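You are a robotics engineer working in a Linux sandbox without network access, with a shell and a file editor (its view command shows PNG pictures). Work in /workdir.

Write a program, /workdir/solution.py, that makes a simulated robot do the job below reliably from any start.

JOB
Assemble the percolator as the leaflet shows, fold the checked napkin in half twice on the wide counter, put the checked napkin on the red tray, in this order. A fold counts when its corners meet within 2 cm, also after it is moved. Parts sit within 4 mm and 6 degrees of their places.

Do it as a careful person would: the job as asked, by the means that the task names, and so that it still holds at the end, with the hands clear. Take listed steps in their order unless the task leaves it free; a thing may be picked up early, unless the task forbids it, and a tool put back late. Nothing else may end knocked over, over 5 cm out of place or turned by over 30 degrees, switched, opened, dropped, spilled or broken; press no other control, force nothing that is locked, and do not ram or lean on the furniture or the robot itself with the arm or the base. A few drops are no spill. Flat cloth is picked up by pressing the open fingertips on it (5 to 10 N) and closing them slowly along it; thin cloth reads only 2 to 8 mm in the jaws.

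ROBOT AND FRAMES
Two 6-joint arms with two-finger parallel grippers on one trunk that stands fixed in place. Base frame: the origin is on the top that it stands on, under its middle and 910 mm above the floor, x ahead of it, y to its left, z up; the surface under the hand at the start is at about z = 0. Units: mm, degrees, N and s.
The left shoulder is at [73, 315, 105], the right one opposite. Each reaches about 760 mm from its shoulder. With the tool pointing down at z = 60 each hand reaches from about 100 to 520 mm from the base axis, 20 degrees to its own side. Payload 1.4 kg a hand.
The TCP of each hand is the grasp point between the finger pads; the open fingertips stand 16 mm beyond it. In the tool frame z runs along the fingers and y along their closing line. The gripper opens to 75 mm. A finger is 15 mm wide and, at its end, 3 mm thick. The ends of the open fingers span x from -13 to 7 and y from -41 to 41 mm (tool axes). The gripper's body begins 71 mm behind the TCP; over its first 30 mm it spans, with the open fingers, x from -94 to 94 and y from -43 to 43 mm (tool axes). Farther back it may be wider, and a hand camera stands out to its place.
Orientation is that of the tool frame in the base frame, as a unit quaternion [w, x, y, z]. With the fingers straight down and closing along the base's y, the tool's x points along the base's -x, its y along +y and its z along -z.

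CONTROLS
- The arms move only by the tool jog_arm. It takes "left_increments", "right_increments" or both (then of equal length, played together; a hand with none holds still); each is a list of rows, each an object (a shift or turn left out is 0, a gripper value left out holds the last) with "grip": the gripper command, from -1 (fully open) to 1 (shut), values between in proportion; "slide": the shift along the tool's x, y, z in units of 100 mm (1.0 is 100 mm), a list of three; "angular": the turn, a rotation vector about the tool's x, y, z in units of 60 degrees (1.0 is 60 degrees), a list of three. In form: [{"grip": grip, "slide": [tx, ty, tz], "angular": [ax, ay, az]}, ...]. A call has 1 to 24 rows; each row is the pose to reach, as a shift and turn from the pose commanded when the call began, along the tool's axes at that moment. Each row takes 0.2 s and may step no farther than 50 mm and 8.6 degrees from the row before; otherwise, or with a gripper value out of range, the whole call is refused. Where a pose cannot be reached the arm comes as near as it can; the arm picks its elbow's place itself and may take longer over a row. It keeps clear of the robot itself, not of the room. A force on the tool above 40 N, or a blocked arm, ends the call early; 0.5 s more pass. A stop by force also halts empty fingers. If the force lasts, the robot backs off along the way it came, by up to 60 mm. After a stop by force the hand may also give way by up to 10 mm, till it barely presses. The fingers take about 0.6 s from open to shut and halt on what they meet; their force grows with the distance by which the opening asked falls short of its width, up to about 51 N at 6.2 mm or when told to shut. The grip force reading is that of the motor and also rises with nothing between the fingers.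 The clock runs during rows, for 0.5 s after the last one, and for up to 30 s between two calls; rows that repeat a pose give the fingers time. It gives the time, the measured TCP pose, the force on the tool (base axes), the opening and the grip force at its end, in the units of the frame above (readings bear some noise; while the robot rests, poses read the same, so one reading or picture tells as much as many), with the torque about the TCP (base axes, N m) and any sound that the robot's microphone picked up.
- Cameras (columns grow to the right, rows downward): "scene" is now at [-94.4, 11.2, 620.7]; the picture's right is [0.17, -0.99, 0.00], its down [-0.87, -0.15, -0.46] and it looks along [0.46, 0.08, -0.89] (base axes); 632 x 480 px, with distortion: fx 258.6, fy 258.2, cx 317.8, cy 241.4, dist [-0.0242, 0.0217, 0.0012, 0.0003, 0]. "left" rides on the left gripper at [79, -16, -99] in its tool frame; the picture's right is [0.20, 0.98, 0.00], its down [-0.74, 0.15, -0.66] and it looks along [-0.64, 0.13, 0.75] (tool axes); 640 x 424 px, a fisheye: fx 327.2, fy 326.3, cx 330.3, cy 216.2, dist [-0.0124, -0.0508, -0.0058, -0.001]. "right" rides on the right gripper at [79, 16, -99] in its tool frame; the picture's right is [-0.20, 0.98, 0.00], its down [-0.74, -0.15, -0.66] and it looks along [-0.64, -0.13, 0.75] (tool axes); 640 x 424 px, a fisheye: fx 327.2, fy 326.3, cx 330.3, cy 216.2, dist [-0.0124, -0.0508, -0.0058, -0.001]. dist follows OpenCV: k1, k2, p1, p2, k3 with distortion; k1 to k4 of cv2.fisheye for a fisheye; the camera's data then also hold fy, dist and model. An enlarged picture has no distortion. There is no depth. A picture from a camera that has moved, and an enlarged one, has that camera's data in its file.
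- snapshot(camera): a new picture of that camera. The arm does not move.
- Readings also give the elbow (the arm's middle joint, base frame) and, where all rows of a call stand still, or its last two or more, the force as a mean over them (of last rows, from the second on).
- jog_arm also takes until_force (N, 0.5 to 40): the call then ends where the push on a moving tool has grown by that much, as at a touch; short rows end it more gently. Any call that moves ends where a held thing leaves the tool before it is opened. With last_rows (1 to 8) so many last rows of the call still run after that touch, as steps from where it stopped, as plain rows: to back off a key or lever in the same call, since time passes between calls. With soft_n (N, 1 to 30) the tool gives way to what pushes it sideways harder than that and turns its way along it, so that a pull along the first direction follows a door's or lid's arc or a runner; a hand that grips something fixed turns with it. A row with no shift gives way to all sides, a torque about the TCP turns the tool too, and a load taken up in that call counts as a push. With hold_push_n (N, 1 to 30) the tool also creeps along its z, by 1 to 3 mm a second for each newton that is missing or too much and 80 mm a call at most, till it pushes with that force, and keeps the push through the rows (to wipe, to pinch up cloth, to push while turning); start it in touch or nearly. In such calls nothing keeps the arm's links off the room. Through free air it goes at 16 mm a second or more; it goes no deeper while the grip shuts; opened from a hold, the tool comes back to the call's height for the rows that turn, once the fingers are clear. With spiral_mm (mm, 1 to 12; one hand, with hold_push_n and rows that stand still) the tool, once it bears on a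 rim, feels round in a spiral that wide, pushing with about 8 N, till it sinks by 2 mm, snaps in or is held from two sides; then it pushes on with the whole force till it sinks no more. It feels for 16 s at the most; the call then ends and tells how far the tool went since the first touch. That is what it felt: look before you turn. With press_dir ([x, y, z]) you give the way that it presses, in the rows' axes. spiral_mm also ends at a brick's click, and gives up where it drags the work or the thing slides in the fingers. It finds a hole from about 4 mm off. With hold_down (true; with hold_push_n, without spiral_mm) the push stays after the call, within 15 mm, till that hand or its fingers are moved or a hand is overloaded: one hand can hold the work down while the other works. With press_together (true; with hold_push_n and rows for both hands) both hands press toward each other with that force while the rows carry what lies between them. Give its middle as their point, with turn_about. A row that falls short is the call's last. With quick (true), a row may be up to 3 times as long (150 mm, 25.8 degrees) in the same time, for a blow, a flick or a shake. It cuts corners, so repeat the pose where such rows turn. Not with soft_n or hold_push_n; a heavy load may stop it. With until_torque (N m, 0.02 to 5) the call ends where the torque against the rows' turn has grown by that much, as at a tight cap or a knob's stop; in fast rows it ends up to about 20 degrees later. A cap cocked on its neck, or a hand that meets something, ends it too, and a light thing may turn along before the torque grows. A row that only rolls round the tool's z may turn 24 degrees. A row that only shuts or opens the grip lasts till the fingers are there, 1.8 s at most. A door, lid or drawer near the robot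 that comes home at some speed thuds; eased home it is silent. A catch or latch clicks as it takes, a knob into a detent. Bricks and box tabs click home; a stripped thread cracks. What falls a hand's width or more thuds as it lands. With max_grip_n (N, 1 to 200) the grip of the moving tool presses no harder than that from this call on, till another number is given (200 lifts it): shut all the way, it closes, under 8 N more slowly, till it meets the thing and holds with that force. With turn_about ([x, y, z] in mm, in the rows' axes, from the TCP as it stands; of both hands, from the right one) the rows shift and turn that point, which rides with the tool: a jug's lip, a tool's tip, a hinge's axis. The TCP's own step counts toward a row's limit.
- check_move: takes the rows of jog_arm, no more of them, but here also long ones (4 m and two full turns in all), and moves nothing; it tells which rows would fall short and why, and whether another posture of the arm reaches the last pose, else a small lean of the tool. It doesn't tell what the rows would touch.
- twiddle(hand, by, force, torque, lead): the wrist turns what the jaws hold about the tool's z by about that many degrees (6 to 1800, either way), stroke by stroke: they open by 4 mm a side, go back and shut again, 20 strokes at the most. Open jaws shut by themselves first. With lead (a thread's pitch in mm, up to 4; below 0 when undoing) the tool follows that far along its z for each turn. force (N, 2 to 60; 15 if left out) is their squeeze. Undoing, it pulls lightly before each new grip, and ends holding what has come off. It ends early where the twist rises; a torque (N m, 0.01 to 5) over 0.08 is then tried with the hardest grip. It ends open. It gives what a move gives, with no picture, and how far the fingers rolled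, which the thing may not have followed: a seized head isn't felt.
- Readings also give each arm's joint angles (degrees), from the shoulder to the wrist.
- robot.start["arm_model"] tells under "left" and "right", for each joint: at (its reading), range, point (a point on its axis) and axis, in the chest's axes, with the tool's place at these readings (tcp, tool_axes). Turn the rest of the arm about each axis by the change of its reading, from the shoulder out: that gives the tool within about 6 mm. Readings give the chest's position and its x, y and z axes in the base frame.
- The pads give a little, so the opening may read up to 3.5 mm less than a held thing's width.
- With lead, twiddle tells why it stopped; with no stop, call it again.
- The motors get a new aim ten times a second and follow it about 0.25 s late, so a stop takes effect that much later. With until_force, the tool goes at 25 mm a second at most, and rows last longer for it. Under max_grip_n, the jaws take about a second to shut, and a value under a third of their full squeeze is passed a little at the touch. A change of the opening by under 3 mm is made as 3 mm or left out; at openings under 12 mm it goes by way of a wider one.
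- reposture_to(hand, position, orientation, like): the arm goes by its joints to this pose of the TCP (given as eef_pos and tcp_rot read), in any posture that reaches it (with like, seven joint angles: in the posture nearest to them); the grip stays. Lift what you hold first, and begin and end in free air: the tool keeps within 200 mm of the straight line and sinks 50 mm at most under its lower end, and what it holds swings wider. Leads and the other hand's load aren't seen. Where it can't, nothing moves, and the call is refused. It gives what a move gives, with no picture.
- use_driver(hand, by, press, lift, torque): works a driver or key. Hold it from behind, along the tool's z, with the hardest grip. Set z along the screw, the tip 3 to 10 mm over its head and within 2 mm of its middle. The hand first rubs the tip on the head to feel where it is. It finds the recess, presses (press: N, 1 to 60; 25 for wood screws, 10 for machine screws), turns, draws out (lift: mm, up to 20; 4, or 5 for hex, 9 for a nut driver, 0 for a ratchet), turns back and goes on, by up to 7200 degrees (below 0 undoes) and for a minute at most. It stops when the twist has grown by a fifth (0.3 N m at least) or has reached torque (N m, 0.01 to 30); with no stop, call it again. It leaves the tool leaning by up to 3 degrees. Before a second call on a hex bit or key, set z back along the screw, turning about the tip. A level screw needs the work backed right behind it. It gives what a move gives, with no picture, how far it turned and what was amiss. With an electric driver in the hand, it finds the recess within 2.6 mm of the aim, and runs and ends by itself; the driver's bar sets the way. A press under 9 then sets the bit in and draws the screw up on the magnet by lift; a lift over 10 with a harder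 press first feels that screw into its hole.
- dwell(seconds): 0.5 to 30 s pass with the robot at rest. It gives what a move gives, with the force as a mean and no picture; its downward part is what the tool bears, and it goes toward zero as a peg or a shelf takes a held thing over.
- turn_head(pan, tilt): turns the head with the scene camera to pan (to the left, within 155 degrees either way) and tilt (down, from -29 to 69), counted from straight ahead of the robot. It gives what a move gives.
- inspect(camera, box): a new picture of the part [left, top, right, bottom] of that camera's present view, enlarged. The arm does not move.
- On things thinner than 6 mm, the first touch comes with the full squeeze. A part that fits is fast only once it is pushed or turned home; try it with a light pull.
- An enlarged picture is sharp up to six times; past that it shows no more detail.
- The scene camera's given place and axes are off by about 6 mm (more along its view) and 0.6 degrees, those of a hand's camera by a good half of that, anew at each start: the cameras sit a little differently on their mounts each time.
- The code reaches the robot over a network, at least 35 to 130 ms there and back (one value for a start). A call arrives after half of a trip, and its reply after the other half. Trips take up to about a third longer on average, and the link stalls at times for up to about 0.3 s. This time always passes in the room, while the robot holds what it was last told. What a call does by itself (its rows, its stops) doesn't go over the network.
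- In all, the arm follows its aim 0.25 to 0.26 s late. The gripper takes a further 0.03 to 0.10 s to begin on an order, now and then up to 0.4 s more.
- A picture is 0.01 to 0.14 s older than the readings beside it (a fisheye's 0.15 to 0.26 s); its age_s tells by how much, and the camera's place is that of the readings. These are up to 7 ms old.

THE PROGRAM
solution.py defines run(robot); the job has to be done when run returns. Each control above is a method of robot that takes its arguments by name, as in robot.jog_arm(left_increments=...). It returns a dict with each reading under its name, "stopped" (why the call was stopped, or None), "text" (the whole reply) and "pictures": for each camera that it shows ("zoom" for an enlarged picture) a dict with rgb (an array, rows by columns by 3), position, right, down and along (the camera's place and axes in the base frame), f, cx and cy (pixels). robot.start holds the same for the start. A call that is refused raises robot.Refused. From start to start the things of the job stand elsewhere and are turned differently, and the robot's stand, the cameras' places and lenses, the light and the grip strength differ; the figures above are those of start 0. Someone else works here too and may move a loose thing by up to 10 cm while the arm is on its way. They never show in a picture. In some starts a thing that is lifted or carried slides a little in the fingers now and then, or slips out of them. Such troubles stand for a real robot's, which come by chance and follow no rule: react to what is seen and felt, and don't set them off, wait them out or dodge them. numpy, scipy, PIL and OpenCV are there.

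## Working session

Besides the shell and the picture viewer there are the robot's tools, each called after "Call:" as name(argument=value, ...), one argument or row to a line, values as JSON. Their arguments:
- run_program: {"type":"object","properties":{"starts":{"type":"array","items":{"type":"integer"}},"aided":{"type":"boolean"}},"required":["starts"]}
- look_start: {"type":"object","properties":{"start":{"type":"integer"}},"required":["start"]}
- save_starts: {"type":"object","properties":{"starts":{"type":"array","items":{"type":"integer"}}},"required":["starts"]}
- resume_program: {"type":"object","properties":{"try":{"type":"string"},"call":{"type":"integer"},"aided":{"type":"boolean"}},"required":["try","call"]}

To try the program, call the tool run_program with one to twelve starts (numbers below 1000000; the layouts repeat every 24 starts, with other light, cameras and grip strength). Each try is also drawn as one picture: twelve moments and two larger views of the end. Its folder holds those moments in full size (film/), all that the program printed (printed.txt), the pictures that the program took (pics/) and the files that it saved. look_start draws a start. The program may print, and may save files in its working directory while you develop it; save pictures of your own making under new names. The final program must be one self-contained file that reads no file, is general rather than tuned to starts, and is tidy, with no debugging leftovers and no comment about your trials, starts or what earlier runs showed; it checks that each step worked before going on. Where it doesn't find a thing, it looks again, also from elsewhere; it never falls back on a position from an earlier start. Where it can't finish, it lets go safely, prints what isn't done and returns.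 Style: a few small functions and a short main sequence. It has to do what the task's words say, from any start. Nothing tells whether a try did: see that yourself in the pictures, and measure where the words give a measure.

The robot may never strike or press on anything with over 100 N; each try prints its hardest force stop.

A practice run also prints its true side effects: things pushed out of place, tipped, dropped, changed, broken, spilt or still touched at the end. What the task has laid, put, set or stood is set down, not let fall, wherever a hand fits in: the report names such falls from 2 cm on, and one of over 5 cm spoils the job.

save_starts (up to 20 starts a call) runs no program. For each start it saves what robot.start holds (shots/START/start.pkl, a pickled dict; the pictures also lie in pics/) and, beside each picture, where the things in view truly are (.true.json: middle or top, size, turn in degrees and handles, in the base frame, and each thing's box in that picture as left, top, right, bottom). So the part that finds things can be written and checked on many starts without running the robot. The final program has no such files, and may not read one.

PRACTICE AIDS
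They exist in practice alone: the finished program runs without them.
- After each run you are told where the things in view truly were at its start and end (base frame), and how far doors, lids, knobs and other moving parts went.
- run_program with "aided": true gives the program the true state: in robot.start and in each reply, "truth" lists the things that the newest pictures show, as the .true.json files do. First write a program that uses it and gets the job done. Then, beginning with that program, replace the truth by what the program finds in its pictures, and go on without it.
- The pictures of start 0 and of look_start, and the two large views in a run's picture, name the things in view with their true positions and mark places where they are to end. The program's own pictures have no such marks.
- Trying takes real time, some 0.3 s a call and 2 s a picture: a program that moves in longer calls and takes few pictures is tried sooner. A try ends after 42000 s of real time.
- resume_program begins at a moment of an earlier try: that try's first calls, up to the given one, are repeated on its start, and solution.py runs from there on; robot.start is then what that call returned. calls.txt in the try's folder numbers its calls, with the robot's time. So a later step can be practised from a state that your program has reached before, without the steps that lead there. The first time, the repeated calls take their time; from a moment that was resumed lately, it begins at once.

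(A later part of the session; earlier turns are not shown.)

Call:
run_program(
  starts=[360,361,362,363,364,365,366,367,368,369],
)

```text
start 360: the program ran to its end; ended at 664 s after 506 calls; force stops 0; side effects: none; picture: runs/210_start360/film.png
truly, at the start (base frame, mm): percolator middle [365.0, 108.0, 58.0], turned 176.0 degrees; pump stem middle [224.0, 380.0, 56.0], turned 122.0 degrees; coil spring middle [305.0, 354.0, 12.0], turned 122.0 degrees; coffee strainer middle [285.0, 269.0, 22.0], turned 122.0 degrees; spreader disc middle [397.0, 338.0, 10.0], turned 122.0 degrees; percolator lid middle [326.0, 440.0, 24.0], turned 122.0 degrees; checked napkin middle [422.0, -206.0, 0.0], its own corners [[238.0, -36.0, 1.0], [255.0, -379.0, 1.0], [597.0, -368.0, 1.0], [579.0, -26.0, 1.0]], 100% lying open; wide counter top [400.0, 70.0, 0.0], turned -90.0 degrees; red tray top [307.0, 360.0, 4.0], turned 122.0 degrees; red tray middle [307.0, 360.0, 6.0], turned 122.0 degrees; microwave door middle [481.0, -493.0, 144.0], turned to 0.0 degrees (shut 0.0, open 100.0); microwave time dial middle [236.0, -468.0, 149.0], turned to 0.0 degrees (shut 0.0, open 330.0); microwave stop button middle [258.0, -477.0, 47.0], slid to -0.0 (shut 0.0, open 2.0); microwave start button middle [214.0, -477.0, 47.0], slid to -0.0 (shut 0.0, open 2.0); orange t-shirt middle [195.0, 794.0, 2.0], its own corners (two of the hem, then the upper outer ends) [[362.0, 1025.0, 2.0], [29.0, 1025.0, 2.0], [-57.0, 679.0, 3.0], [447.0, 679.0, 3.0]], the middle of its top edge [195.0, 591.0, 2.0], 100% lying open; microwave turntable middle [472.0, -663.0, 49.0], turned to 0.0 degrees (shut 0.0, open 90.0)
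truly, at the end (base frame, mm): percolator middle [364.0, 109.0, 58.0], turned 174.0 degrees; percolator lid middle [355.0, 110.0, 129.0], turned 60.0 degrees; checked napkin middle [302.0, 352.0, 8.0], its own corners [[262.0, 246.0, 8.0], [259.0, 252.0, 5.0], [255.0, 253.0, 6.0], [264.0, 267.0, 8.0]], 26% lying open; wide counter top [400.0, 70.0, 0.0], turned -90.0 degrees; red tray top [307.0, 360.0, 4.0], turned 122.0 degrees; microwave time dial middle [236.0, -468.0, 149.0], turned to 0.0 degrees (shut 0.0, open 330.0); microwave door middle [481.0, -493.0, 144.0], turned to 0.0 degrees (shut 0.0, open 100.0); microwave stop button middle [258.0, -477.0, 47.0], slid to -0.0 (shut 0.0, open 2.0); red tray middle [307.0, 360.0, 6.0], turned 122.0 degrees; microwave start button middle [214.0, -477.0, 47.0], slid to -0.0 (shut 0.0, open 2.0); glass dish middle [425.0, -678.0, 296.0], turned 180.0 degrees
truly, parts that move: microwave door turns from 0 (shut) to 100 (open) degrees: 0 at the start, 0 to 0 on the way, 0 at the end; microwave time dial turns from 0 (shut) to 330 (open) degrees: 0 at the start, 0 to 0 on the way, 0 at the end; microwave stop button slides from 0 (shut) to 2 (open) mm: -0 at the start, -0 to -0 on the way, -0 at the end; microwave start button slides from 0 (shut) to 2 (open) mm: -0 at the start, -0 to -0 on the way, -0 at the end; microwave turntable turns from 0 (shut) to 90 (open) degrees: 0 at the start, 0 to 0 on the way, 0 at the end; toaster cancel button slides from 0 (shut) to 2 (open) mm: -0 at the start, -0 to -0 on the way, -0 at the end; toaster browning dial turns from 0 (shut) to 250 (open) degrees: 100 at the start, 100 to 100 on the way, 100 at the end

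start 361: the program ran to its end; ended at 374 s after 290 calls; force stops 0; side effects: none; picture: runs/210_start361/film.png
truly, at the start (base frame, mm): percolator middle [271.0, 50.0, 58.0], turned -2.0 degrees; pump stem middle [380.0, 369.0, 56.0], turned 3.0 degrees; coil spring middle [319.0, 310.0, 12.0], turned 3.0 degrees; coffee strainer middle [254.0, 368.0, 22.0], turned 3.0 degrees; spreader disc middle [261.0, 237.0, 10.0], turned 3.0 degrees; percolator lid middle [385.0, 251.0, 24.0], turned 3.0 degrees; checked napkin middle [390.0, -229.0, 0.0], its own corners [[187.0, -82.0, 1.0], [245.0, -421.0, 1.0], [583.0, -370.0, 1.0], [525.0, -31.0, 1.0]], 100% lying open; wide counter top [400.0, 20.0, 0.0], turned -90.0 degrees; red tray top [324.0, 306.0, 4.0], turned 3.0 degrees; red tray middle [324.0, 306.0, 6.0], turned 3.0 degrees; microwave door middle [481.0, -543.0, 144.0], turned to 0.0 degrees (shut 0.0, open 100.0); microwave time dial middle [236.0, -518.0, 149.0], turned to 0.0 degrees (shut 0.0, open 330.0); microwave stop button middle [258.0, -527.0, 47.0], slid to -0.0 (shut 0.0, open 2.0); microwave start button middle [214.0, -527.0, 47.0], slid to -0.0 (shut 0.0, open 2.0); percolator leaflet middle [699.0, 154.0, 133.0], turned -96.0 degrees; splint basket middle [630.0, 630.0, 43.0], turned -180.0 degrees
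truly, at the end (base frame, mm): percolator middle [212.0, 39.0, 37.0], turned -65.0 degrees; percolator lid middle [152.0, 1.0, 43.0], turned -65.0 degrees; checked napkin middle [351.0, -237.0, 2.0], its own corners [[420.0, -54.0, 1.0], [438.0, -397.0, 1.0], [440.0, -405.0, 2.0], [424.0, -62.0, 2.0]], 53% lying open; wide counter top [400.0, 20.0, 0.0], turned -90.0 degrees; red tray top [324.0, 306.0, 4.0], turned 3.0 degrees; microwave time dial middle [236.0, -518.0, 149.0], turned to 0.0 degrees (shut 0.0, open 330.0); microwave door middle [481.0, -543.0, 144.0], turned to 0.0 degrees (shut 0.0, open 100.0); red tray middle [324.0, 306.0, 6.0], turned 3.0 degrees; microwave stop button middle [258.0, -527.0, 47.0], slid to -0.0 (shut 0.0, open 2.0); microwave start button middle [214.0, -527.0, 47.0], slid to -0.0 (shut 0.0, open 2.0); glass dish middle [425.0, -728.0, 296.0], turned 180.0 degrees
truly, parts that move: microwave door turns from 0 (shut) to 100 (open) degrees: 0 at the start, 0 to 0 on the way, 0 at the end; microwave time dial turns from 0 (shut) to 330 (open) degrees: 0 at the start, 0 to 0 on the way, 0 at the end; microwave stop button slides from 0 (shut) to 2 (open) mm: -0 at the start, -0 to -0 on the way, -0 at the end; microwave start button slides from 0 (shut) to 2 (open) mm: -0 at the start, -0 to -0 on the way, -0 at the end; microwave turntable turns from 0 (shut) to 90 (open) degrees: 0 at the start, 0 to 0 on the way, 0 at the end; toaster cancel button slides from 0 (shut) to 2 (open) mm: -0 at the start, -0 to -0 on the way, -0 at the end; toaster browning dial turns from 0 (shut) to 250 (open) degrees: 100 at the start, 100 to 100 on the way, 100 at the end
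Trying again: the spreader disc is not standing where it was seen
Trying again: the pot is not in sight
Trying again: the pot is not in sight
Trying again: the pot is not in sight
Stopping, as the pot is not in sight. Not done: fold it again, put it on the tray.

start 362: the program ran to its end; ended at 701 s after 515 calls; force stops 0; side effects: none; picture: runs/210_start362/film.png
truly, at the start (base frame, mm): percolator middle [431.0, 58.0, 58.0], turned 157.0 degrees; pump stem middle [255.0, 235.0, 56.0], turned 179.0 degrees; coil spring middle [320.0, 289.0, 12.0], turned 179.0 degrees; coffee strainer middle [381.0, 226.0, 22.0], turned 179.0 degrees; spreader disc middle [383.0, 358.0, 10.0], turned 179.0 degrees; percolator lid middle [259.0, 353.0, 24.0], turned 179.0 degrees; checked napkin middle [412.0, -269.0, 0.0], its own corners [[240.0, -87.0, 1.0], [234.0, -430.0, 1.0], [575.0, -442.0, 1.0], [582.0, -100.0, 1.0]], 100% lying open; wide counter top [400.0, 20.0, 0.0], turned -90.0 degrees; red tray top [316.0, 294.0, 4.0], turned 179.0 degrees; red tray middle [316.0, 294.0, 6.0], turned 179.0 degrees; microwave door middle [481.0, -543.0, 144.0], turned to 0.0 degrees (shut 0.0, open 100.0); microwave time dial middle [236.0, -518.0, 149.0], turned to 0.0 degrees (shut 0.0, open 330.0); microwave stop button middle [258.0, -527.0, 47.0], slid to -0.0 (shut 0.0, open 2.0); microwave start button middle [214.0, -527.0, 47.0], slid to -0.0 (shut 0.0, open 2.0); percolator leaflet middle [741.0, 104.0, 133.0], turned -89.0 degrees; splint basket middle [630.0, 630.0, 43.0], turned -180.0 degrees
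truly, at the end (base frame, mm): percolator middle [432.0, 58.0, 58.0], turned 156.0 degrees; percolator lid middle [423.0, 62.0, 129.0], turned 101.0 degrees; checked napkin middle [309.0, 294.0, 10.0], its own corners [[269.0, 196.0, 14.0], [259.0, 191.0, 5.0], [253.0, 194.0, 5.0], [254.0, 215.0, 19.0]], 27% lying open; wide counter top [400.0, 20.0, 0.0], turned -90.0 degrees; red tray top [316.0, 292.0, 4.0], turned 179.0 degrees; microwave time dial middle [236.0, -518.0, 149.0], turned to 0.0 degrees (shut 0.0, open 330.0); microwave door middle [481.0, -543.0, 144.0], turned to 0.0 degrees (shut 0.0, open 100.0); red tray middle [316.0, 292.0, 6.0], turned 179.0 degrees; microwave stop button middle [258.0, -527.0, 47.0], slid to -0.0 (shut 0.0, open 2.0); microwave start button middle [214.0, -527.0, 47.0], slid to -0.0 (shut 0.0, open 2.0); glass dish middle [425.0, -728.0, 296.0], turned 180.0 degrees
truly, parts that move: microwave door turns from 0 (shut) to 100 (open) degrees: 0 at the start, 0 to 0 on the way, 0 at the end; microwave time dial turns from 0 (shut) to 330 (open) degrees: 0 at the start, 0 to 0 on the way, 0 at the end; microwave stop button slides from 0 (shut) to 2 (open) mm: -0 at the start, -0 to -0 on the way, -0 at the end; microwave start button slides from 0 (shut) to 2 (open) mm: -0 at the start, -0 to -0 on the way, -0 at the end; microwave turntable turns from 0 (shut) to 90 (open) degrees: 0 at the start, 0 to 0 on the way, 0 at the end; toaster cancel button slides from 0 (shut) to 2 (open) mm: -0 at the start, -0 to -0 on the way, -0 at the end
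Trying again: the strainer is not standing where it was seen

start 363: the program ran to its end; ended at 607 s after 455 calls; force stops 0; side effects: none; picture: runs/210_start363/film.png
truly, at the start (base frame, mm): percolator middle [441.0, 120.0, 58.0], turned -131.0 degrees; pump stem middle [281.0, 349.0, 56.0], turned -178.0 degrees; coffee strainer middle [407.0, 349.0, 22.0], turned -178.0 degrees; spreader disc middle [402.0, 480.0, 10.0], turned -178.0 degrees; percolator lid middle [278.0, 467.0, 24.0], turned -178.0 degrees; checked napkin middle [392.0, -166.0, 0.0], its own corners [[164.0, -63.0, 1.0], [288.0, -384.0, 1.0], [609.0, -266.0, 1.0], [486.0, 54.0, 1.0]], 100% lying open; wide counter top [400.0, 70.0, 0.0], turned -90.0 degrees; red tray top [339.0, 412.0, 4.0], turned -178.0 degrees; red tray middle [339.0, 412.0, 6.0], turned -178.0 degrees; microwave door middle [481.0, -493.0, 144.0], turned to 0.0 degrees (shut 0.0, open 100.0); microwave time dial middle [236.0, -468.0, 149.0], turned to 0.0 degrees (shut 0.0, open 330.0); microwave stop button middle [258.0, -477.0, 47.0], slid to -0.0 (shut 0.0, open 2.0); microwave start button middle [214.0, -477.0, 47.0], slid to -0.0 (shut 0.0, open 2.0); orange t-shirt middle [195.0, 794.0, 2.0], its own corners (two of the hem, then the upper outer ends) [[362.0, 1025.0, 2.0], [29.0, 1025.0, 2.0], [-57.0, 679.0, 3.0], [447.0, 679.0, 3.0]], the middle of its top edge [195.0, 591.0, 2.0], 100% lying open; microwave turntable middle [472.0, -663.0, 49.0], turned to 0.0 degrees (shut 0.0, open 90.0)
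truly, at the end (base frame, mm): percolator middle [441.0, 120.0, 58.0], turned -131.0 degrees; percolator lid middle [435.0, 112.0, 129.0], turned 118.0 degrees; checked napkin middle [327.0, 403.0, 9.0], its own corners [[292.0, 296.0, 10.0], [283.0, 300.0, 5.0], [272.0, 305.0, 5.0], [279.0, 310.0, 16.0]], 27% lying open; wide counter top [400.0, 70.0, 0.0], turned -90.0 degrees; red tray top [341.0, 409.0, 4.0], turned -178.0 degrees; microwave time dial middle [236.0, -468.0, 149.0], turned to 0.0 degrees (shut 0.0, open 330.0); microwave door middle [481.0, -493.0, 144.0], turned to 0.0 degrees (shut 0.0, open 100.0); microwave stop button middle [258.0, -477.0, 47.0], slid to -0.0 (shut 0.0, open 2.0); microwave start button middle [214.0, -477.0, 47.0], slid to -0.0 (shut 0.0, open 2.0); glass dish middle [425.0, -678.0, 296.0], turned 180.0 degrees; red tray middle [341.0, 409.0, 6.0], turned -178.0 degrees
truly, parts that move: microwave door turns from 0 (shut) to 100 (open) degrees: 0 at the start, 0 to 0 on the way, 0 at the end; microwave time dial turns from 0 (shut) to 330 (open) degrees: 0 at the start, 0 to 0 on the way, 0 at the end; microwave stop button slides from 0 (shut) to 2 (open) mm: -0 at the start, -0 to -0 on the way, -0 at the end; microwave start button slides from 0 (shut) to 2 (open) mm: -0 at the start, -0 to -0 on the way, -0 at the end; microwave turntable turns from 0 (shut) to 90 (open) degrees: 0 at the start, 0 to 0 on the way, 0 at the end; toaster cancel button slides from 0 (shut) to 2 (open) mm: -0 at the start, -0 to -0 on the way, -0 at the end; toaster browning dial turns from 0 (shut) to 250 (open) degrees: 100 at the start, 100 to 100 on the way, 100 at the end
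Trying again: the spreader disc is not standing where it was seen

start 364: the program ran to its end; ended at 606 s after 465 calls; force stops 0; side effects: none; picture: runs/210_start364/film.png
truly, at the start (base frame, mm): percolator middle [410.0, 139.0, 58.0], turned -155.0 degrees; pump stem middle [406.0, 322.0, 56.0], turned -88.0 degrees; coil spring middle [348.0, 385.0, 12.0], turned -88.0 degrees; coffee strainer middle [408.0, 449.0, 22.0], turned -88.0 degrees; spreader disc middle [276.0, 445.0, 10.0], turned -88.0 degrees; percolator lid middle [288.0, 321.0, 24.0], turned -88.0 degrees; checked napkin middle [375.0, -202.0, 0.0], its own corners [[186.0, -38.0, 1.0], [214.0, -380.0, 1.0], [555.0, -359.0, 1.0], [527.0, -17.0, 1.0]], 100% lying open; wide counter top [400.0, 20.0, 0.0], turned -90.0 degrees; red tray top [344.0, 381.0, 4.0], turned -88.0 degrees; red tray middle [344.0, 381.0, 6.0], turned -88.0 degrees; microwave door middle [481.0, -543.0, 144.0], turned to 0.0 degrees (shut 0.0, open 100.0); orange t-shirt middle [195.0, 744.0, 2.0], its own corners (two of the hem, then the upper outer ends) [[362.0, 975.0, 2.0], [29.0, 975.0, 2.0], [-57.0, 629.0, 3.0], [447.0, 629.0, 3.0]], the middle of its top edge [195.0, 541.0, 2.0], 100% lying open; microwave time dial middle [236.0, -518.0, 149.0], turned to 0.0 degrees (shut 0.0, open 330.0); microwave start button middle [214.0, -527.0, 47.0], slid to -0.0 (shut 0.0, open 2.0); microwave turntable middle [472.0, -713.0, 49.0], turned to 0.0 degrees (shut 0.0, open 90.0); splint basket middle [630.0, 630.0, 43.0], turned -180.0 degrees
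truly, at the end (base frame, mm): percolator middle [409.0, 141.0, 58.0], turned -157.0 degrees; percolator lid middle [400.0, 137.0, 129.0], turned -120.0 degrees; checked napkin middle [337.0, 380.0, 8.0], its own corners [[267.0, 287.0, 6.0], [268.0, 296.0, 5.0], [263.0, 298.0, 5.0], [261.0, 291.0, 5.0]], 26% lying open; wide counter top [400.0, 20.0, 0.0], turned -90.0 degrees; red tray top [344.0, 380.0, 4.0], turned -88.0 degrees; microwave time dial middle [236.0, -518.0, 149.0], turned to 0.0 degrees (shut 0.0, open 330.0); microwave door middle [481.0, -543.0, 144.0], turned to 0.0 degrees (shut 0.0, open 100.0); red tray middle [344.0, 380.0, 6.0], turned -88.0 degrees; microwave stop button middle [258.0, -527.0, 47.0], slid to -0.0 (shut 0.0, open 2.0); microwave start button middle [214.0, -527.0, 47.0], slid to -0.0 (shut 0.0, open 2.0); glass dish middle [425.0, -728.0, 296.0], turned 180.0 degrees
truly, parts that move: microwave door turns from 0 (shut) to 100 (open) degrees: 0 at the start, 0 to 0 on the way, 0 at the end; microwave time dial turns from 0 (shut) to 330 (open) degrees: 0 at the start, 0 to 0 on the way, 0 at the end; microwave start button slides from 0 (shut) to 2 (open) mm: -0 at the start, -0 to -0 on the way, -0 at the end; microwave turntable turns from 0 (shut) to 90 (open) degrees: 0 at the start, 0 to 0 on the way, 0 at the end; microwave stop button slides from 0 (shut) to 2 (open) mm: -0 at the start, -0 to -0 on the way, -0 at the end; toaster cancel button slides from 0 (shut) to 2 (open) mm: -0 at the start, -0 to -0 on the way, -0 at the end; toaster browning dial turns from 0 (shut) to 250 (open) degrees: 100 at the start, 100 to 100 on the way, 100 at the end

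start 365: the program ran to its end; ended at 630 s after 491 calls; force stops 0; side effects: none; picture: runs/210_start365/film.png
truly, at the start (base frame, mm): percolator middle [386.0, 98.0, 58.0], turned -168.0 degrees; pump stem middle [278.0, 461.0, 56.0], turned 86.0 degrees; coil spring middle [329.0, 393.0, 12.0], turned 86.0 degrees; coffee strainer middle [263.0, 336.0, 22.0], turned 86.0 degrees; spreader disc middle [394.0, 326.0, 10.0], turned 86.0 degrees; percolator lid middle [395.0, 450.0, 24.0], turned 86.0 degrees; checked napkin middle [353.0, -197.0, 0.0], its own corners [[136.0, -73.0, 1.0], [228.0, -403.0, 1.0], [560.0, -318.0, 1.0], [468.0, 12.0, 1.0]], 100% lying open; wide counter top [400.0, 70.0, 0.0], turned -90.0 degrees; red tray top [333.0, 397.0, 4.0], turned 86.0 degrees; red tray middle [333.0, 397.0, 6.0], turned 86.0 degrees; microwave door middle [481.0, -493.0, 144.0], turned to 0.0 degrees (shut 0.0, open 100.0); microwave time dial middle [236.0, -468.0, 149.0], turned to 0.0 degrees (shut 0.0, open 330.0); microwave stop button middle [258.0, -477.0, 47.0], slid to -0.0 (shut 0.0, open 2.0); orange t-shirt middle [195.0, 794.0, 2.0], its own corners (two of the hem, then the upper outer ends) [[362.0, 1025.0, 2.0], [29.0, 1025.0, 2.0], [-57.0, 679.0, 3.0], [447.0, 679.0, 3.0]], the middle of its top edge [195.0, 591.0, 2.0], 100% lying open; microwave start button middle [214.0, -477.0, 47.0], slid to -0.0 (shut 0.0, open 2.0); microwave turntable middle [472.0, -663.0, 49.0], turned to 0.0 degrees (shut 0.0, open 90.0)
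truly, at the end (base frame, mm): percolator middle [387.0, 97.0, 58.0], turned -168.0 degrees; percolator lid middle [377.0, 95.0, 129.0], turned 28.0 degrees; checked napkin middle [312.0, 395.0, 8.0], its own corners [[252.0, 297.0, 7.0], [256.0, 302.0, 5.0], [245.0, 309.0, 6.0], [247.0, 300.0, 6.0]], 27% lying open; red tray top [333.0, 397.0, 4.0], turned 86.0 degrees; microwave time dial middle [236.0, -468.0, 149.0], turned to 0.0 degrees (shut 0.0, open 330.0); microwave door middle [481.0, -493.0, 144.0], turned to 0.0 degrees (shut 0.0, open 100.0); microwave stop button middle [258.0, -477.0, 47.0], slid to -0.0 (shut 0.0, open 2.0); red tray middle [333.0, 397.0, 6.0], turned 86.0 degrees; microwave start button middle [214.0, -477.0, 47.0], slid to -0.0 (shut 0.0, open 2.0); glass dish middle [425.0, -678.0, 296.0], turned 180.0 degrees
truly, parts that move: microwave door turns from 0 (shut) to 100 (open) degrees: 0 at the start, 0 to 0 on the way, 0 at the end; microwave time dial turns from 0 (shut) to 330 (open) degrees: 0 at the start, 0 to 0 on the way, 0 at the end; microwave stop button slides from 0 (shut) to 2 (open) mm: -0 at the start, -0 to -0 on the way, -0 at the end; microwave start button slides from 0 (shut) to 2 (open) mm: -0 at the start, -0 to -0 on the way, -0 at the end; microwave turntable turns from 0 (shut) to 90 (open) degrees: 0 at the start, 0 to 0 on the way, 0 at the end; toaster cancel button slides from 0 (shut) to 2 (open) mm: -0 at the start, -0 to -0 on the way, -0 at the end; toaster browning dial turns from 0 (shut) to 250 (open) degrees: 100 at the start, 100 to 100 on the way, 100 at the end

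start 366: the program ran to its end; ended at 759 s after 608 calls; force stops 0; side effects: none; picture: runs/210_start366/film.png
truly, at the start (base frame, mm): percolator middle [397.0, 113.0, 58.0], turned 34.0 degrees; pump stem middle [277.0, 458.0, 56.0], turned 101.0 degrees; coil spring middle [344.0, 405.0, 12.0], turned 101.0 degrees; coffee strainer middle [295.0, 333.0, 22.0], turned 101.0 degrees; spreader disc middle [425.0, 357.0, 10.0], turned 101.0 degrees; percolator lid middle [393.0, 478.0, 24.0], turned 101.0 degrees; checked napkin middle [400.0, -146.0, 0.0], its own corners [[220.0, 28.0, 1.0], [229.0, -316.0, 1.0], [571.0, -312.0, 1.0], [562.0, 31.0, 1.0]], 100% lying open; wide counter top [400.0, 70.0, 0.0], turned -90.0 degrees; red tray top [347.0, 410.0, 4.0], turned 101.0 degrees; red tray middle [347.0, 410.0, 6.0], turned 101.0 degrees; microwave door middle [481.0, -493.0, 144.0], turned to 0.0 degrees (shut 0.0, open 100.0); microwave time dial middle [236.0, -468.0, 149.0], turned to 0.0 degrees (shut 0.0, open 330.0); microwave stop button middle [258.0, -477.0, 47.0], slid to -0.0 (shut 0.0, open 2.0); microwave start button middle [214.0, -477.0, 47.0], slid to -0.0 (shut 0.0, open 2.0); orange t-shirt middle [195.0, 794.0, 2.0], its own corners (two of the hem, then the upper outer ends) [[362.0, 1025.0, 2.0], [29.0, 1025.0, 2.0], [-57.0, 679.0, 3.0], [447.0, 679.0, 3.0]], the middle of its top edge [195.0, 591.0, 2.0], 100% lying open; microwave turntable middle [472.0, -663.0, 49.0], turned to 0.0 degrees (shut 0.0, open 90.0)
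truly, at the end (base frame, mm): percolator middle [397.0, 115.0, 58.0], turned 33.0 degrees; percolator lid middle [405.0, 121.0, 129.0], turned 45.0 degrees; checked napkin middle [334.0, 409.0, 8.0], its own corners [[294.0, 307.0, 15.0], [282.0, 308.0, 5.0], [276.0, 313.0, 5.0], [289.0, 323.0, 16.0]], 26% lying open; wide counter top [400.0, 70.0, 0.0], turned -90.0 degrees; red tray top [347.0, 410.0, 4.0], turned 101.0 degrees; microwave time dial middle [236.0, -468.0, 149.0], turned to 0.0 degrees (shut 0.0, open 330.0); microwave door middle [481.0, -493.0, 144.0], turned to 0.0 degrees (shut 0.0, open 100.0); microwave stop button middle [258.0, -477.0, 47.0], slid to -0.0 (shut 0.0, open 2.0); microwave start button middle [214.0, -477.0, 47.0], slid to -0.0 (shut 0.0, open 2.0); glass dish middle [425.0, -678.0, 296.0], turned 180.0 degrees; red tray middle [347.0, 410.0, 6.0], turned 101.0 degrees; percolator leaflet middle [627.0, 272.0, 133.0], turned -90.0 degrees
truly, parts that move: microwave door turns from 0 (shut) to 100 (open) degrees: 0 at the start, 0 to 0 on the way, 0 at the end; microwave time dial turns from 0 (shut) to 330 (open) degrees: 0 at the start, 0 to 0 on the way, 0 at the end; microwave stop button slides from 0 (shut) to 2 (open) mm: -0 at the start, -0 to -0 on the way, -0 at the end; microwave start button slides from 0 (shut) to 2 (open) mm: -0 at the start, -0 to -0 on the way, -0 at the end; microwave turntable turns from 0 (shut) to 90 (open) degrees: 0 at the start, 0 to 0 on the way, 0 at the end; toaster cancel button slides from 0 (shut) to 2 (open) mm: -0 at the start, -0 to -0 on the way, -0 at the end; toaster browning dial turns from 0 (shut) to 250 (open) degrees: 100 at the start, 100 to 100 on the way, 100 at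 the end

start 367: the program ran to its end; ended at 741 s after 548 calls; force stops 0; side effects: none; picture: runs/210_start367/film.png
truly, at the start (base frame, mm): percolator middle [326.0, 106.0, 58.0], turned -173.0 degrees; pump stem middle [414.0, 278.0, 56.0], turned -81.0 degrees; coil spring middle [348.0, 333.0, 12.0], turned -81.0 degrees; coffee strainer middle [400.0, 404.0, 22.0], turned -81.0 degrees; spreader disc middle [270.0, 384.0, 10.0], turned -81.0 degrees; percolator lid middle [297.0, 262.0, 24.0], turned -81.0 degrees; checked napkin middle [375.0, -177.0, 0.0], its own corners [[173.0, -30.0, 1.0], [229.0, -368.0, 1.0], [568.0, -318.0, 1.0], [511.0, 20.0, 1.0]], 100% lying open; wide counter top [400.0, 70.0, 0.0], turned -90.0 degrees; red tray top [345.0, 328.0, 4.0], turned -81.0 degrees; red tray middle [345.0, 328.0, 6.0], turned -81.0 degrees; microwave door middle [481.0, -493.0, 144.0], turned to 0.0 degrees (shut 0.0, open 100.0); microwave time dial middle [236.0, -468.0, 149.0], turned to 0.0 degrees (shut 0.0, open 330.0); microwave stop button middle [258.0, -477.0, 47.0], slid to -0.0 (shut 0.0, open 2.0); percolator leaflet middle [659.0, 262.0, 133.0], turned -88.0 degrees; microwave start button middle [214.0, -477.0, 47.0], slid to -0.0 (shut 0.0, open 2.0); microwave turntable middle [472.0, -663.0, 49.0], turned to 0.0 degrees (shut 0.0, open 90.0)
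truly, at the end (base frame, mm): percolator middle [326.0, 105.0, 58.0], turned -173.0 degrees; percolator lid middle [317.0, 104.0, 129.0], turned -109.0 degrees; checked napkin middle [329.0, 329.0, 8.0], its own corners [[252.0, 261.0, 8.0], [238.0, 257.0, 5.0], [238.0, 260.0, 6.0], [246.0, 263.0, 15.0]], 26% lying open; wide counter top [400.0, 70.0, 0.0], turned -90.0 degrees; red tray top [345.0, 328.0, 4.0], turned -81.0 degrees; microwave time dial middle [236.0, -468.0, 149.0], turned to 0.0 degrees (shut 0.0, open 330.0); microwave door middle [481.0, -493.0, 144.0], turned to -0.0 degrees (shut 0.0, open 100.0); red tray middle [345.0, 328.0, 6.0], turned -81.0 degrees; microwave stop button middle [258.0, -477.0, 47.0], slid to -0.0 (shut 0.0, open 2.0); microwave start button middle [214.0, -477.0, 47.0], slid to -0.0 (shut 0.0, open 2.0); glass dish middle [425.0, -678.0, 296.0], turned 180.0 degrees; percolator leaflet middle [659.0, 262.0, 133.0], turned -88.0 degrees
truly, parts that move: microwave door turns from 0 (shut) to 100 (open) degrees: 0 at the start, 0 to 0 on the way, -0 at the end; microwave time dial turns from 0 (shut) to 330 (open) degrees: 0 at the start, 0 to 0 on the way, 0 at the end; microwave stop button slides from 0 (shut) to 2 (open) mm: -0 at the start, -0 to -0 on the way, -0 at the end; microwave start button slides from 0 (shut) to 2 (open) mm: -0 at the start, -0 to -0 on the way, -0 at the end; microwave turntable turns from 0 (shut) to 90 (open) degrees: 0 at the start, 0 to 0 on the way, 0 at the end; toaster cancel button slides from 0 (shut) to 2 (open) mm: -0 at the start, -0 to -0 on the way, -0 at the end; toaster browning dial turns from 0 (shut) to 250 (open) degrees: 100 at the start, 100 to 100 on the way, 100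 at the end

start 368: the program ran to its end; ended at 199 s after 173 calls; force stops 0; side effects: none; picture: runs/210_start368/film.png
truly, at the start (base frame, mm): percolator middle [333.0, 38.0, 58.0], turned 175.0 degrees; pump stem middle [242.0, 242.0, 56.0], turned 173.0 degrees; coil spring middle [312.0, 290.0, 12.0], turned 173.0 degrees; coffee strainer middle [366.0, 221.0, 22.0], turned 173.0 degrees; spreader disc middle [382.0, 352.0, 10.0], turned 173.0 degrees; percolator lid middle [258.0, 359.0, 24.0], turned 173.0 degrees; checked napkin middle [330.0, -194.0, 0.0], its own corners [[121.0, -56.0, 1.0], [193.0, -391.0, 1.0], [529.0, -326.0, 1.0], [457.0, 9.0, 1.0]], 100% lying open; wide counter top [350.0, 20.0, 0.0], turned -90.0 degrees; red tray top [309.0, 294.0, 4.0], turned 173.0 degrees; red tray middle [309.0, 294.0, 6.0], turned 173.0 degrees; microwave door middle [431.0, -543.0, 144.0], turned to 0.0 degrees (shut 0.0, open 100.0); microwave stop button middle [208.0, -527.0, 47.0], slid to -0.0 (shut 0.0, open 2.0); microwave time dial middle [186.0, -518.0, 149.0], turned to 0.0 degrees (shut 0.0, open 330.0); percolator leaflet middle [671.0, 124.0, 133.0], turned -88.0 degrees; microwave start button middle [164.0, -527.0, 47.0], slid to -0.0 (shut 0.0, open 2.0); splint basket middle [580.0, 630.0, 43.0], turned -180.0 degrees
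truly, at the end (base frame, mm): percolator middle [335.0, 38.0, 58.0], turned 174.0 degrees; coffee strainer middle [326.0, 38.0, 82.0], turned 142.0 degrees; percolator lid middle [325.0, 39.0, 129.0], turned 79.0 degrees; checked napkin middle [330.0, -194.0, 0.0], its own corners [[121.0, -56.0, 1.0], [193.0, -391.0, 1.0], [529.0, -326.0, 1.0], [457.0, 9.0, 1.0]], 100% lying open; wide counter top [350.0, 20.0, 0.0], turned -90.0 degrees; red tray top [309.0, 294.0, 4.0], turned 173.0 degrees; microwave time dial middle [186.0, -518.0, 149.0], turned to 0.0 degrees (shut 0.0, open 330.0); microwave door middle [431.0, -543.0, 144.0], turned to 0.0 degrees (shut 0.0, open 100.0); red tray middle [309.0, 294.0, 6.0], turned 173.0 degrees; microwave stop button middle [208.0, -527.0, 47.0], slid to -0.0 (shut 0.0, open 2.0); microwave start button middle [164.0, -527.0, 47.0], slid to -0.0 (shut 0.0, open 2.0); glass dish middle [375.0, -728.0, 296.0], turned 180.0 degrees
truly, parts that move: microwave door turns from 0 (shut) to 100 (open) degrees: 0 at the start, 0 to 0 on the way, 0 at the end; microwave stop button slides from 0 (shut) to 2 (open) mm: -0 at the start, -0 to -0 on the way, -0 at the end; microwave time dial turns from 0 (shut) to 330 (open) degrees: 0 at the start, 0 to 0 on the way, 0 at the end; microwave start button slides from 0 (shut) to 2 (open) mm: -0 at the start, -0 to -0 on the way, -0 at the end
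Trying again: the pot is not in sight
Trying again: the pot is not in sight
Trying again: the pot is not in sight
Stopping, as the pot is not in sight. Not done: fold the napkin, fold it again, put it on the tray.

start 369: the program ran to its end; ended at 648 s after 496 calls; force stops 0; side effects: none; picture: runs/210_start369/film.png
truly, at the start (base frame, mm): percolator middle [412.0, 113.0, 58.0], turned 174.0 degrees; pump stem middle [229.0, 399.0, 56.0], turned 104.0 degrees; coil spring middle [299.0, 351.0, 12.0], turned 104.0 degrees; coffee strainer middle [253.0, 276.0, 22.0], turned 104.0 degrees; spreader disc middle [381.0, 307.0, 10.0], turned 104.0 degrees; percolator lid middle [344.0, 426.0, 24.0], turned 104.0 degrees; checked napkin middle [390.0, -178.0, 0.0], its own corners [[193.0, -23.0, 1.0], [237.0, -364.0, 1.0], [577.0, -326.0, 1.0], [533.0, 14.0, 1.0]], 100% lying open; wide counter top [400.0, 70.0, 0.0], turned -90.0 degrees; red tray top [301.0, 355.0, 4.0], turned 104.0 degrees; microwave door middle [481.0, -493.0, 144.0], turned to 0.0 degrees (shut 0.0, open 100.0); red tray middle [301.0, 355.0, 6.0], turned 104.0 degrees; microwave stop button middle [258.0, -477.0, 47.0], slid to -0.0 (shut 0.0, open 2.0); microwave start button middle [214.0, -477.0, 47.0], slid to -0.0 (shut 0.0, open 2.0); orange t-shirt middle [195.0, 794.0, 2.0], its own corners (two of the hem, then the upper outer ends) [[362.0, 1025.0, 2.0], [29.0, 1025.0, 2.0], [-57.0, 679.0, 3.0], [447.0, 679.0, 3.0]], the middle of its top edge [195.0, 591.0, 2.0], 100% lying open; microwave turntable middle [472.0, -663.0, 49.0], turned to 0.0 degrees (shut 0.0, open 90.0)
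truly, at the end (base frame, mm): percolator middle [410.0, 112.0, 58.0], turned 175.0 degrees; percolator lid middle [400.0, 113.0, 129.0], turned 52.0 degrees; checked napkin middle [293.0, 345.0, 12.0], its own corners [[236.0, 247.0, 6.0], [251.0, 255.0, 5.0], [238.0, 259.0, 5.0], [229.0, 243.0, 5.0]], 24% lying open; wide counter top [400.0, 70.0, 0.0], turned -90.0 degrees; red tray top [303.0, 351.0, 4.0], turned 104.0 degrees; microwave time dial middle [236.0, -468.0, 149.0], turned to 0.0 degrees (shut 0.0, open 330.0); microwave door middle [481.0, -493.0, 144.0], turned to 0.0 degrees (shut 0.0, open 100.0); red tray middle [303.0, 351.0, 6.0], turned 104.0 degrees; microwave stop button middle [258.0, -477.0, 47.0], slid to -0.0 (shut 0.0, open 2.0); microwave start button middle [214.0, -477.0, 47.0], slid to -0.0 (shut 0.0, open 2.0); glass dish middle [425.0, -678.0, 296.0], turned 180.0 degrees
truly, parts that move: microwave door turns from 0 (shut) to 100 (open) degrees: 0 at the start, 0 to 0 on the way, 0 at the end; microwave stop button slides from 0 (shut) to 2 (open) mm: -0 at the start, -0 to -0 on the way, -0 at the end; microwave start button slides from 0 (shut) to 2 (open) mm: -0 at the start, -0 to -0 on the way, -0 at the end; microwave turntable turns from 0 (shut) to 90 (open) degrees: 0 at the start, 0 to 0 on the way, 0 at the end; microwave time dial turns from 0 (shut) to 330 (open) degrees: 0 at the start, 0 to 0 on the way, 0 at the end; toaster cancel button slides from 0 (shut) to 2 (open) mm: -0 at the start, -0 to -0 on the way, -0 at the end; toaster browning dial turns from 0 (shut) to 250 (open) degrees: 100 at the start, 100 to 100 on the way, 100 at the end
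```

```bash
cd /workdir && cat > ends/210.txt <<'E'
360 302,352 [[262.0, 246.0, 8.0], [259.0, 252.0, 5.0], [255.0, 253.0, 6.0], [264.0, 267.0, 8.0]]
362 309,294 [[269.0, 196.0, 14.0], [259.0, 191.0, 5.0], [253.0, 194.0, 5.0], [254.0, 215.0, 19.0]]
363 327,403 [[292.0, 296.0, 10.0], [283.0, 300.0, 5.0], [272.0, 305.0, 5.0], [279.0, 310.0, 16.0]]
364 337,380 [[267.0, 287.0, 6.0], [268.0, 296.0, 5.0], [263.0, 298.0, 5.0], [261.0, 291.0, 5.0]]
365 312,395 [[252.0, 297.0, 7.0], [256.0, 302.0, 5.0], [245.0, 309.0, 6.0], [247.0, 300.0, 6.0]]
366 334,409 [[294.0, 307.0, 15.0], [282.0, 308.0, 5.0], [276.0, 313.0, 5.0], [289.0, 323.0, 16.0]]
367 329,329 [[252.0, 261.0, 8.0], [238.0, 257.0, 5.0], [238.0, 260.0, 6.0], [246.0, 263.0, 15.0]]
369 293,345 [[236.0, 247.0, 6.0], [251.0, 255.0, 5.0], [238.0, 259.0, 5.0], [229.0, 243.0, 5.0]]
E
python3 gaps.py < ends/210.txt; sed -n '/^def find_pot/,/^def /p' dev/src/c_parts.py; grep -n "find_pot" dev/src/*.py; sed -n '1,20p' dev/src/c_parts.py; sed -n '/^def best_fit/,/^def find/p' dev/src/c_parts.py | head -60; ls runs/210_start368/pics | tail -8
```

```text
360 3D 21.1 2D 21.1 D0 (-2,-8,3) D3 (-12,11,3) N1 (-2,-1,0)
362 3D 28.2 2D 24.5 D0 (-13,-1,9) D3 (-5,22,14) N1 (-2,-2,0)
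363 3D 22.5 2D 21.9 D0 (-12,-11,5) D3 (-4,7,11) N1 (-4,-4,0)
364 3D 11.7 2D 11.7 D0 (-1,-10,1) D3 (5,-6,0) N1 (-2,-1,0)
365 3D 13.9 2D 13.9 D0 (0,-9,2) D3 (4,-5,1) N1 (-5,-4,0)
366 3D 21.4 2D 19.0 D0 (-13,-7,10) D3 (-13,9,11) N1 (-2,-3,0)
367 3D 14.9 2D 14.6 D0 (-14,4,3) D3 (-7,5,10) N1 (-0,-1,0)
369 3D 25.1 2D 25.1 D0 (11,-7,1) D3 (19,-9,0) N1 (-6,-4,0)
def find_pot(rig, top=POT):
    """The pot's place, and the scene camera's picture of it: a round rim or lid over a blue body."""
    view = rig.scene((170, 600), (-100, 330), (0, 115))
    places, scores = search(view, top, rigid(p=(385, 115, top.seat)), 200, 2.5)
    body = places[:, None] * FLAT + UP[None] * [[20], [50], [80]]
    red, green, blue = np.moveaxis(sample(blur(view.rgb, 3), view.pixels(body)), -1, 0)
    scores += 0.3 * np.mean((blue > 1.1 * red) & (blue > green), 1)
    pot = locate(view, top, places[scores.argmax()], 5, 1.5)
    if pot is None:
        raise Trouble('the pot is not in sight')
    return pot * FLAT, view


def find_tray(view):
dev/src/c_parts.py:116:def find_pot(rig, top=POT):
dev/src/d_assembly.py:57:            self.pot = find_pot(rig)[0]
dev/src/d_assembly.py:159:            self.pot = find_pot(rig)[0]
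dev/src/e_cloth_vision.py:143:    pot, view = find_pot(rig, LID)
# ---------------------------------------------------------------- finding the parts

# rings: circular edges as (radius, height, weight, only the near half shows); body: height of the wide part;
# grip: height at which it is held; entry, seat: height of its foot where it first meets the pot or stem, and at the end
Part = namedtuple('Part', 'name rings radius height body grip opening entry seat', defaults=[0] * 7)
POT = Part('pot', ((42, 114.4, .7, 0), (42, 113.2, .7, 1), (39.85, 115, 1, 0), (38.8, 115, .6, 0)), 42, 115)
STEM_TIP = Part('tip', ((2.9, 108, 1, 0),))
STEM = Part('pump stem', ((36.5, 2.5, 1, 0), (37, 1.9, .7, 0)), 37, 104, 3, 82, 60, 115, 4)
SPRING = Part('spring', ((7.2, 15.7, 1, 0), (6.3, 15.7, 1, 0), (7.2, .3, 1, 1)), 7.5, 16, 16, 3, 45, 108, 61)
STRAINER = Part('strainer', ((28.5, 35.3, .8, 0), (25.5, 35.8, 1, 0), (28.3, .7, .6, 1), (7.7, 33.8, .3, 0),
                             (4.5, 33.8, .3, 0)), 29, 36, 36, 25, 26, 108, 64)
DISC = Part('spreader disc', ((29.3, 2, 1, 0), (30, 1.4, .7, 0), (8.4, 12, .2, 0), (5.2, 12, .2, 0)),
            30, 12, 3, 5, 45, 108, 100)
LID = Part('lid', ((43, 7.8, 1, 0), (43, 6, .7, 1), (7, 39, .3, 0)), 43, 39, 8, 22, 55, 115, 109)
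PARTS = (STEM, SPRING, STRAINER, DISC, LID)
TRAY_HALF, TRAY_FLOOR = 130, 4
FOUND = 0.4  # the least score of a part that is really there


def envelope(part, p, margin, top=None):
def best_fit(view, part, T, span, step, depth=0, tilt=0):
    """The part's best pose within `span` to the sides and `depth` in height of the pose T, and its score."""
    places, scores = search(view, part, T, span, step, depth)
    T, score = rigid(T[:3, :3], places[scores.argmax()]), scores.max()
    return (T, score) if part is SPRING and step > 1 else refine(view, part, T, min(depth, 4), tilt)


def locate(view, part, p, span, step, depth=0):
    """The place of a part that stands near p, or None if it isn't there."""
    T, score = best_fit(view, part, rigid(p=p), span, step, depth)
    dump(view, part, T, score)  # dbg
    return T[:3, 3] if score > FOUND else None


COUNT = [0]  # dbg
def dump(view, part, T, score):  # dbg
    COUNT[0] += 1; im = view.rgb[..., ::-1].astype(np.uint8).copy(); im[view.hidden > 0] = im[view.hidden > 0] // 2 + np.uint8([60, 0, 60])  # dbg
    for r, z, *_ in part.rings or [(7.5, 0), (7.5, 16)]:  # dbg
        for u in view.pixels(apply(T, circle(UP * z, r, 40))): cv2.circle(im, tuple(np.clip(u, -999, 9999).round().astype(int).tolist()), 1, (0, 255, 255), -1)  # dbg
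    cv2.putText(im, f'{COUNT[0]} {score:.2f}', (5, 25), 0, 0.8, (255, 255, 255), 2); cv2.imwrite(f'f{COUNT[0]:03d}_{part.name[:4]}.jpg', im); SCORE[0] = score  # dbg
SCORE = [0]  # dbg
def find_pot(rig, top=POT):
198_zoom.json
198_zoom.png
199_zoom.json
199_zoom.png
200_zoom.json
200_zoom.png
201_zoom.json
201_zoom.png
```

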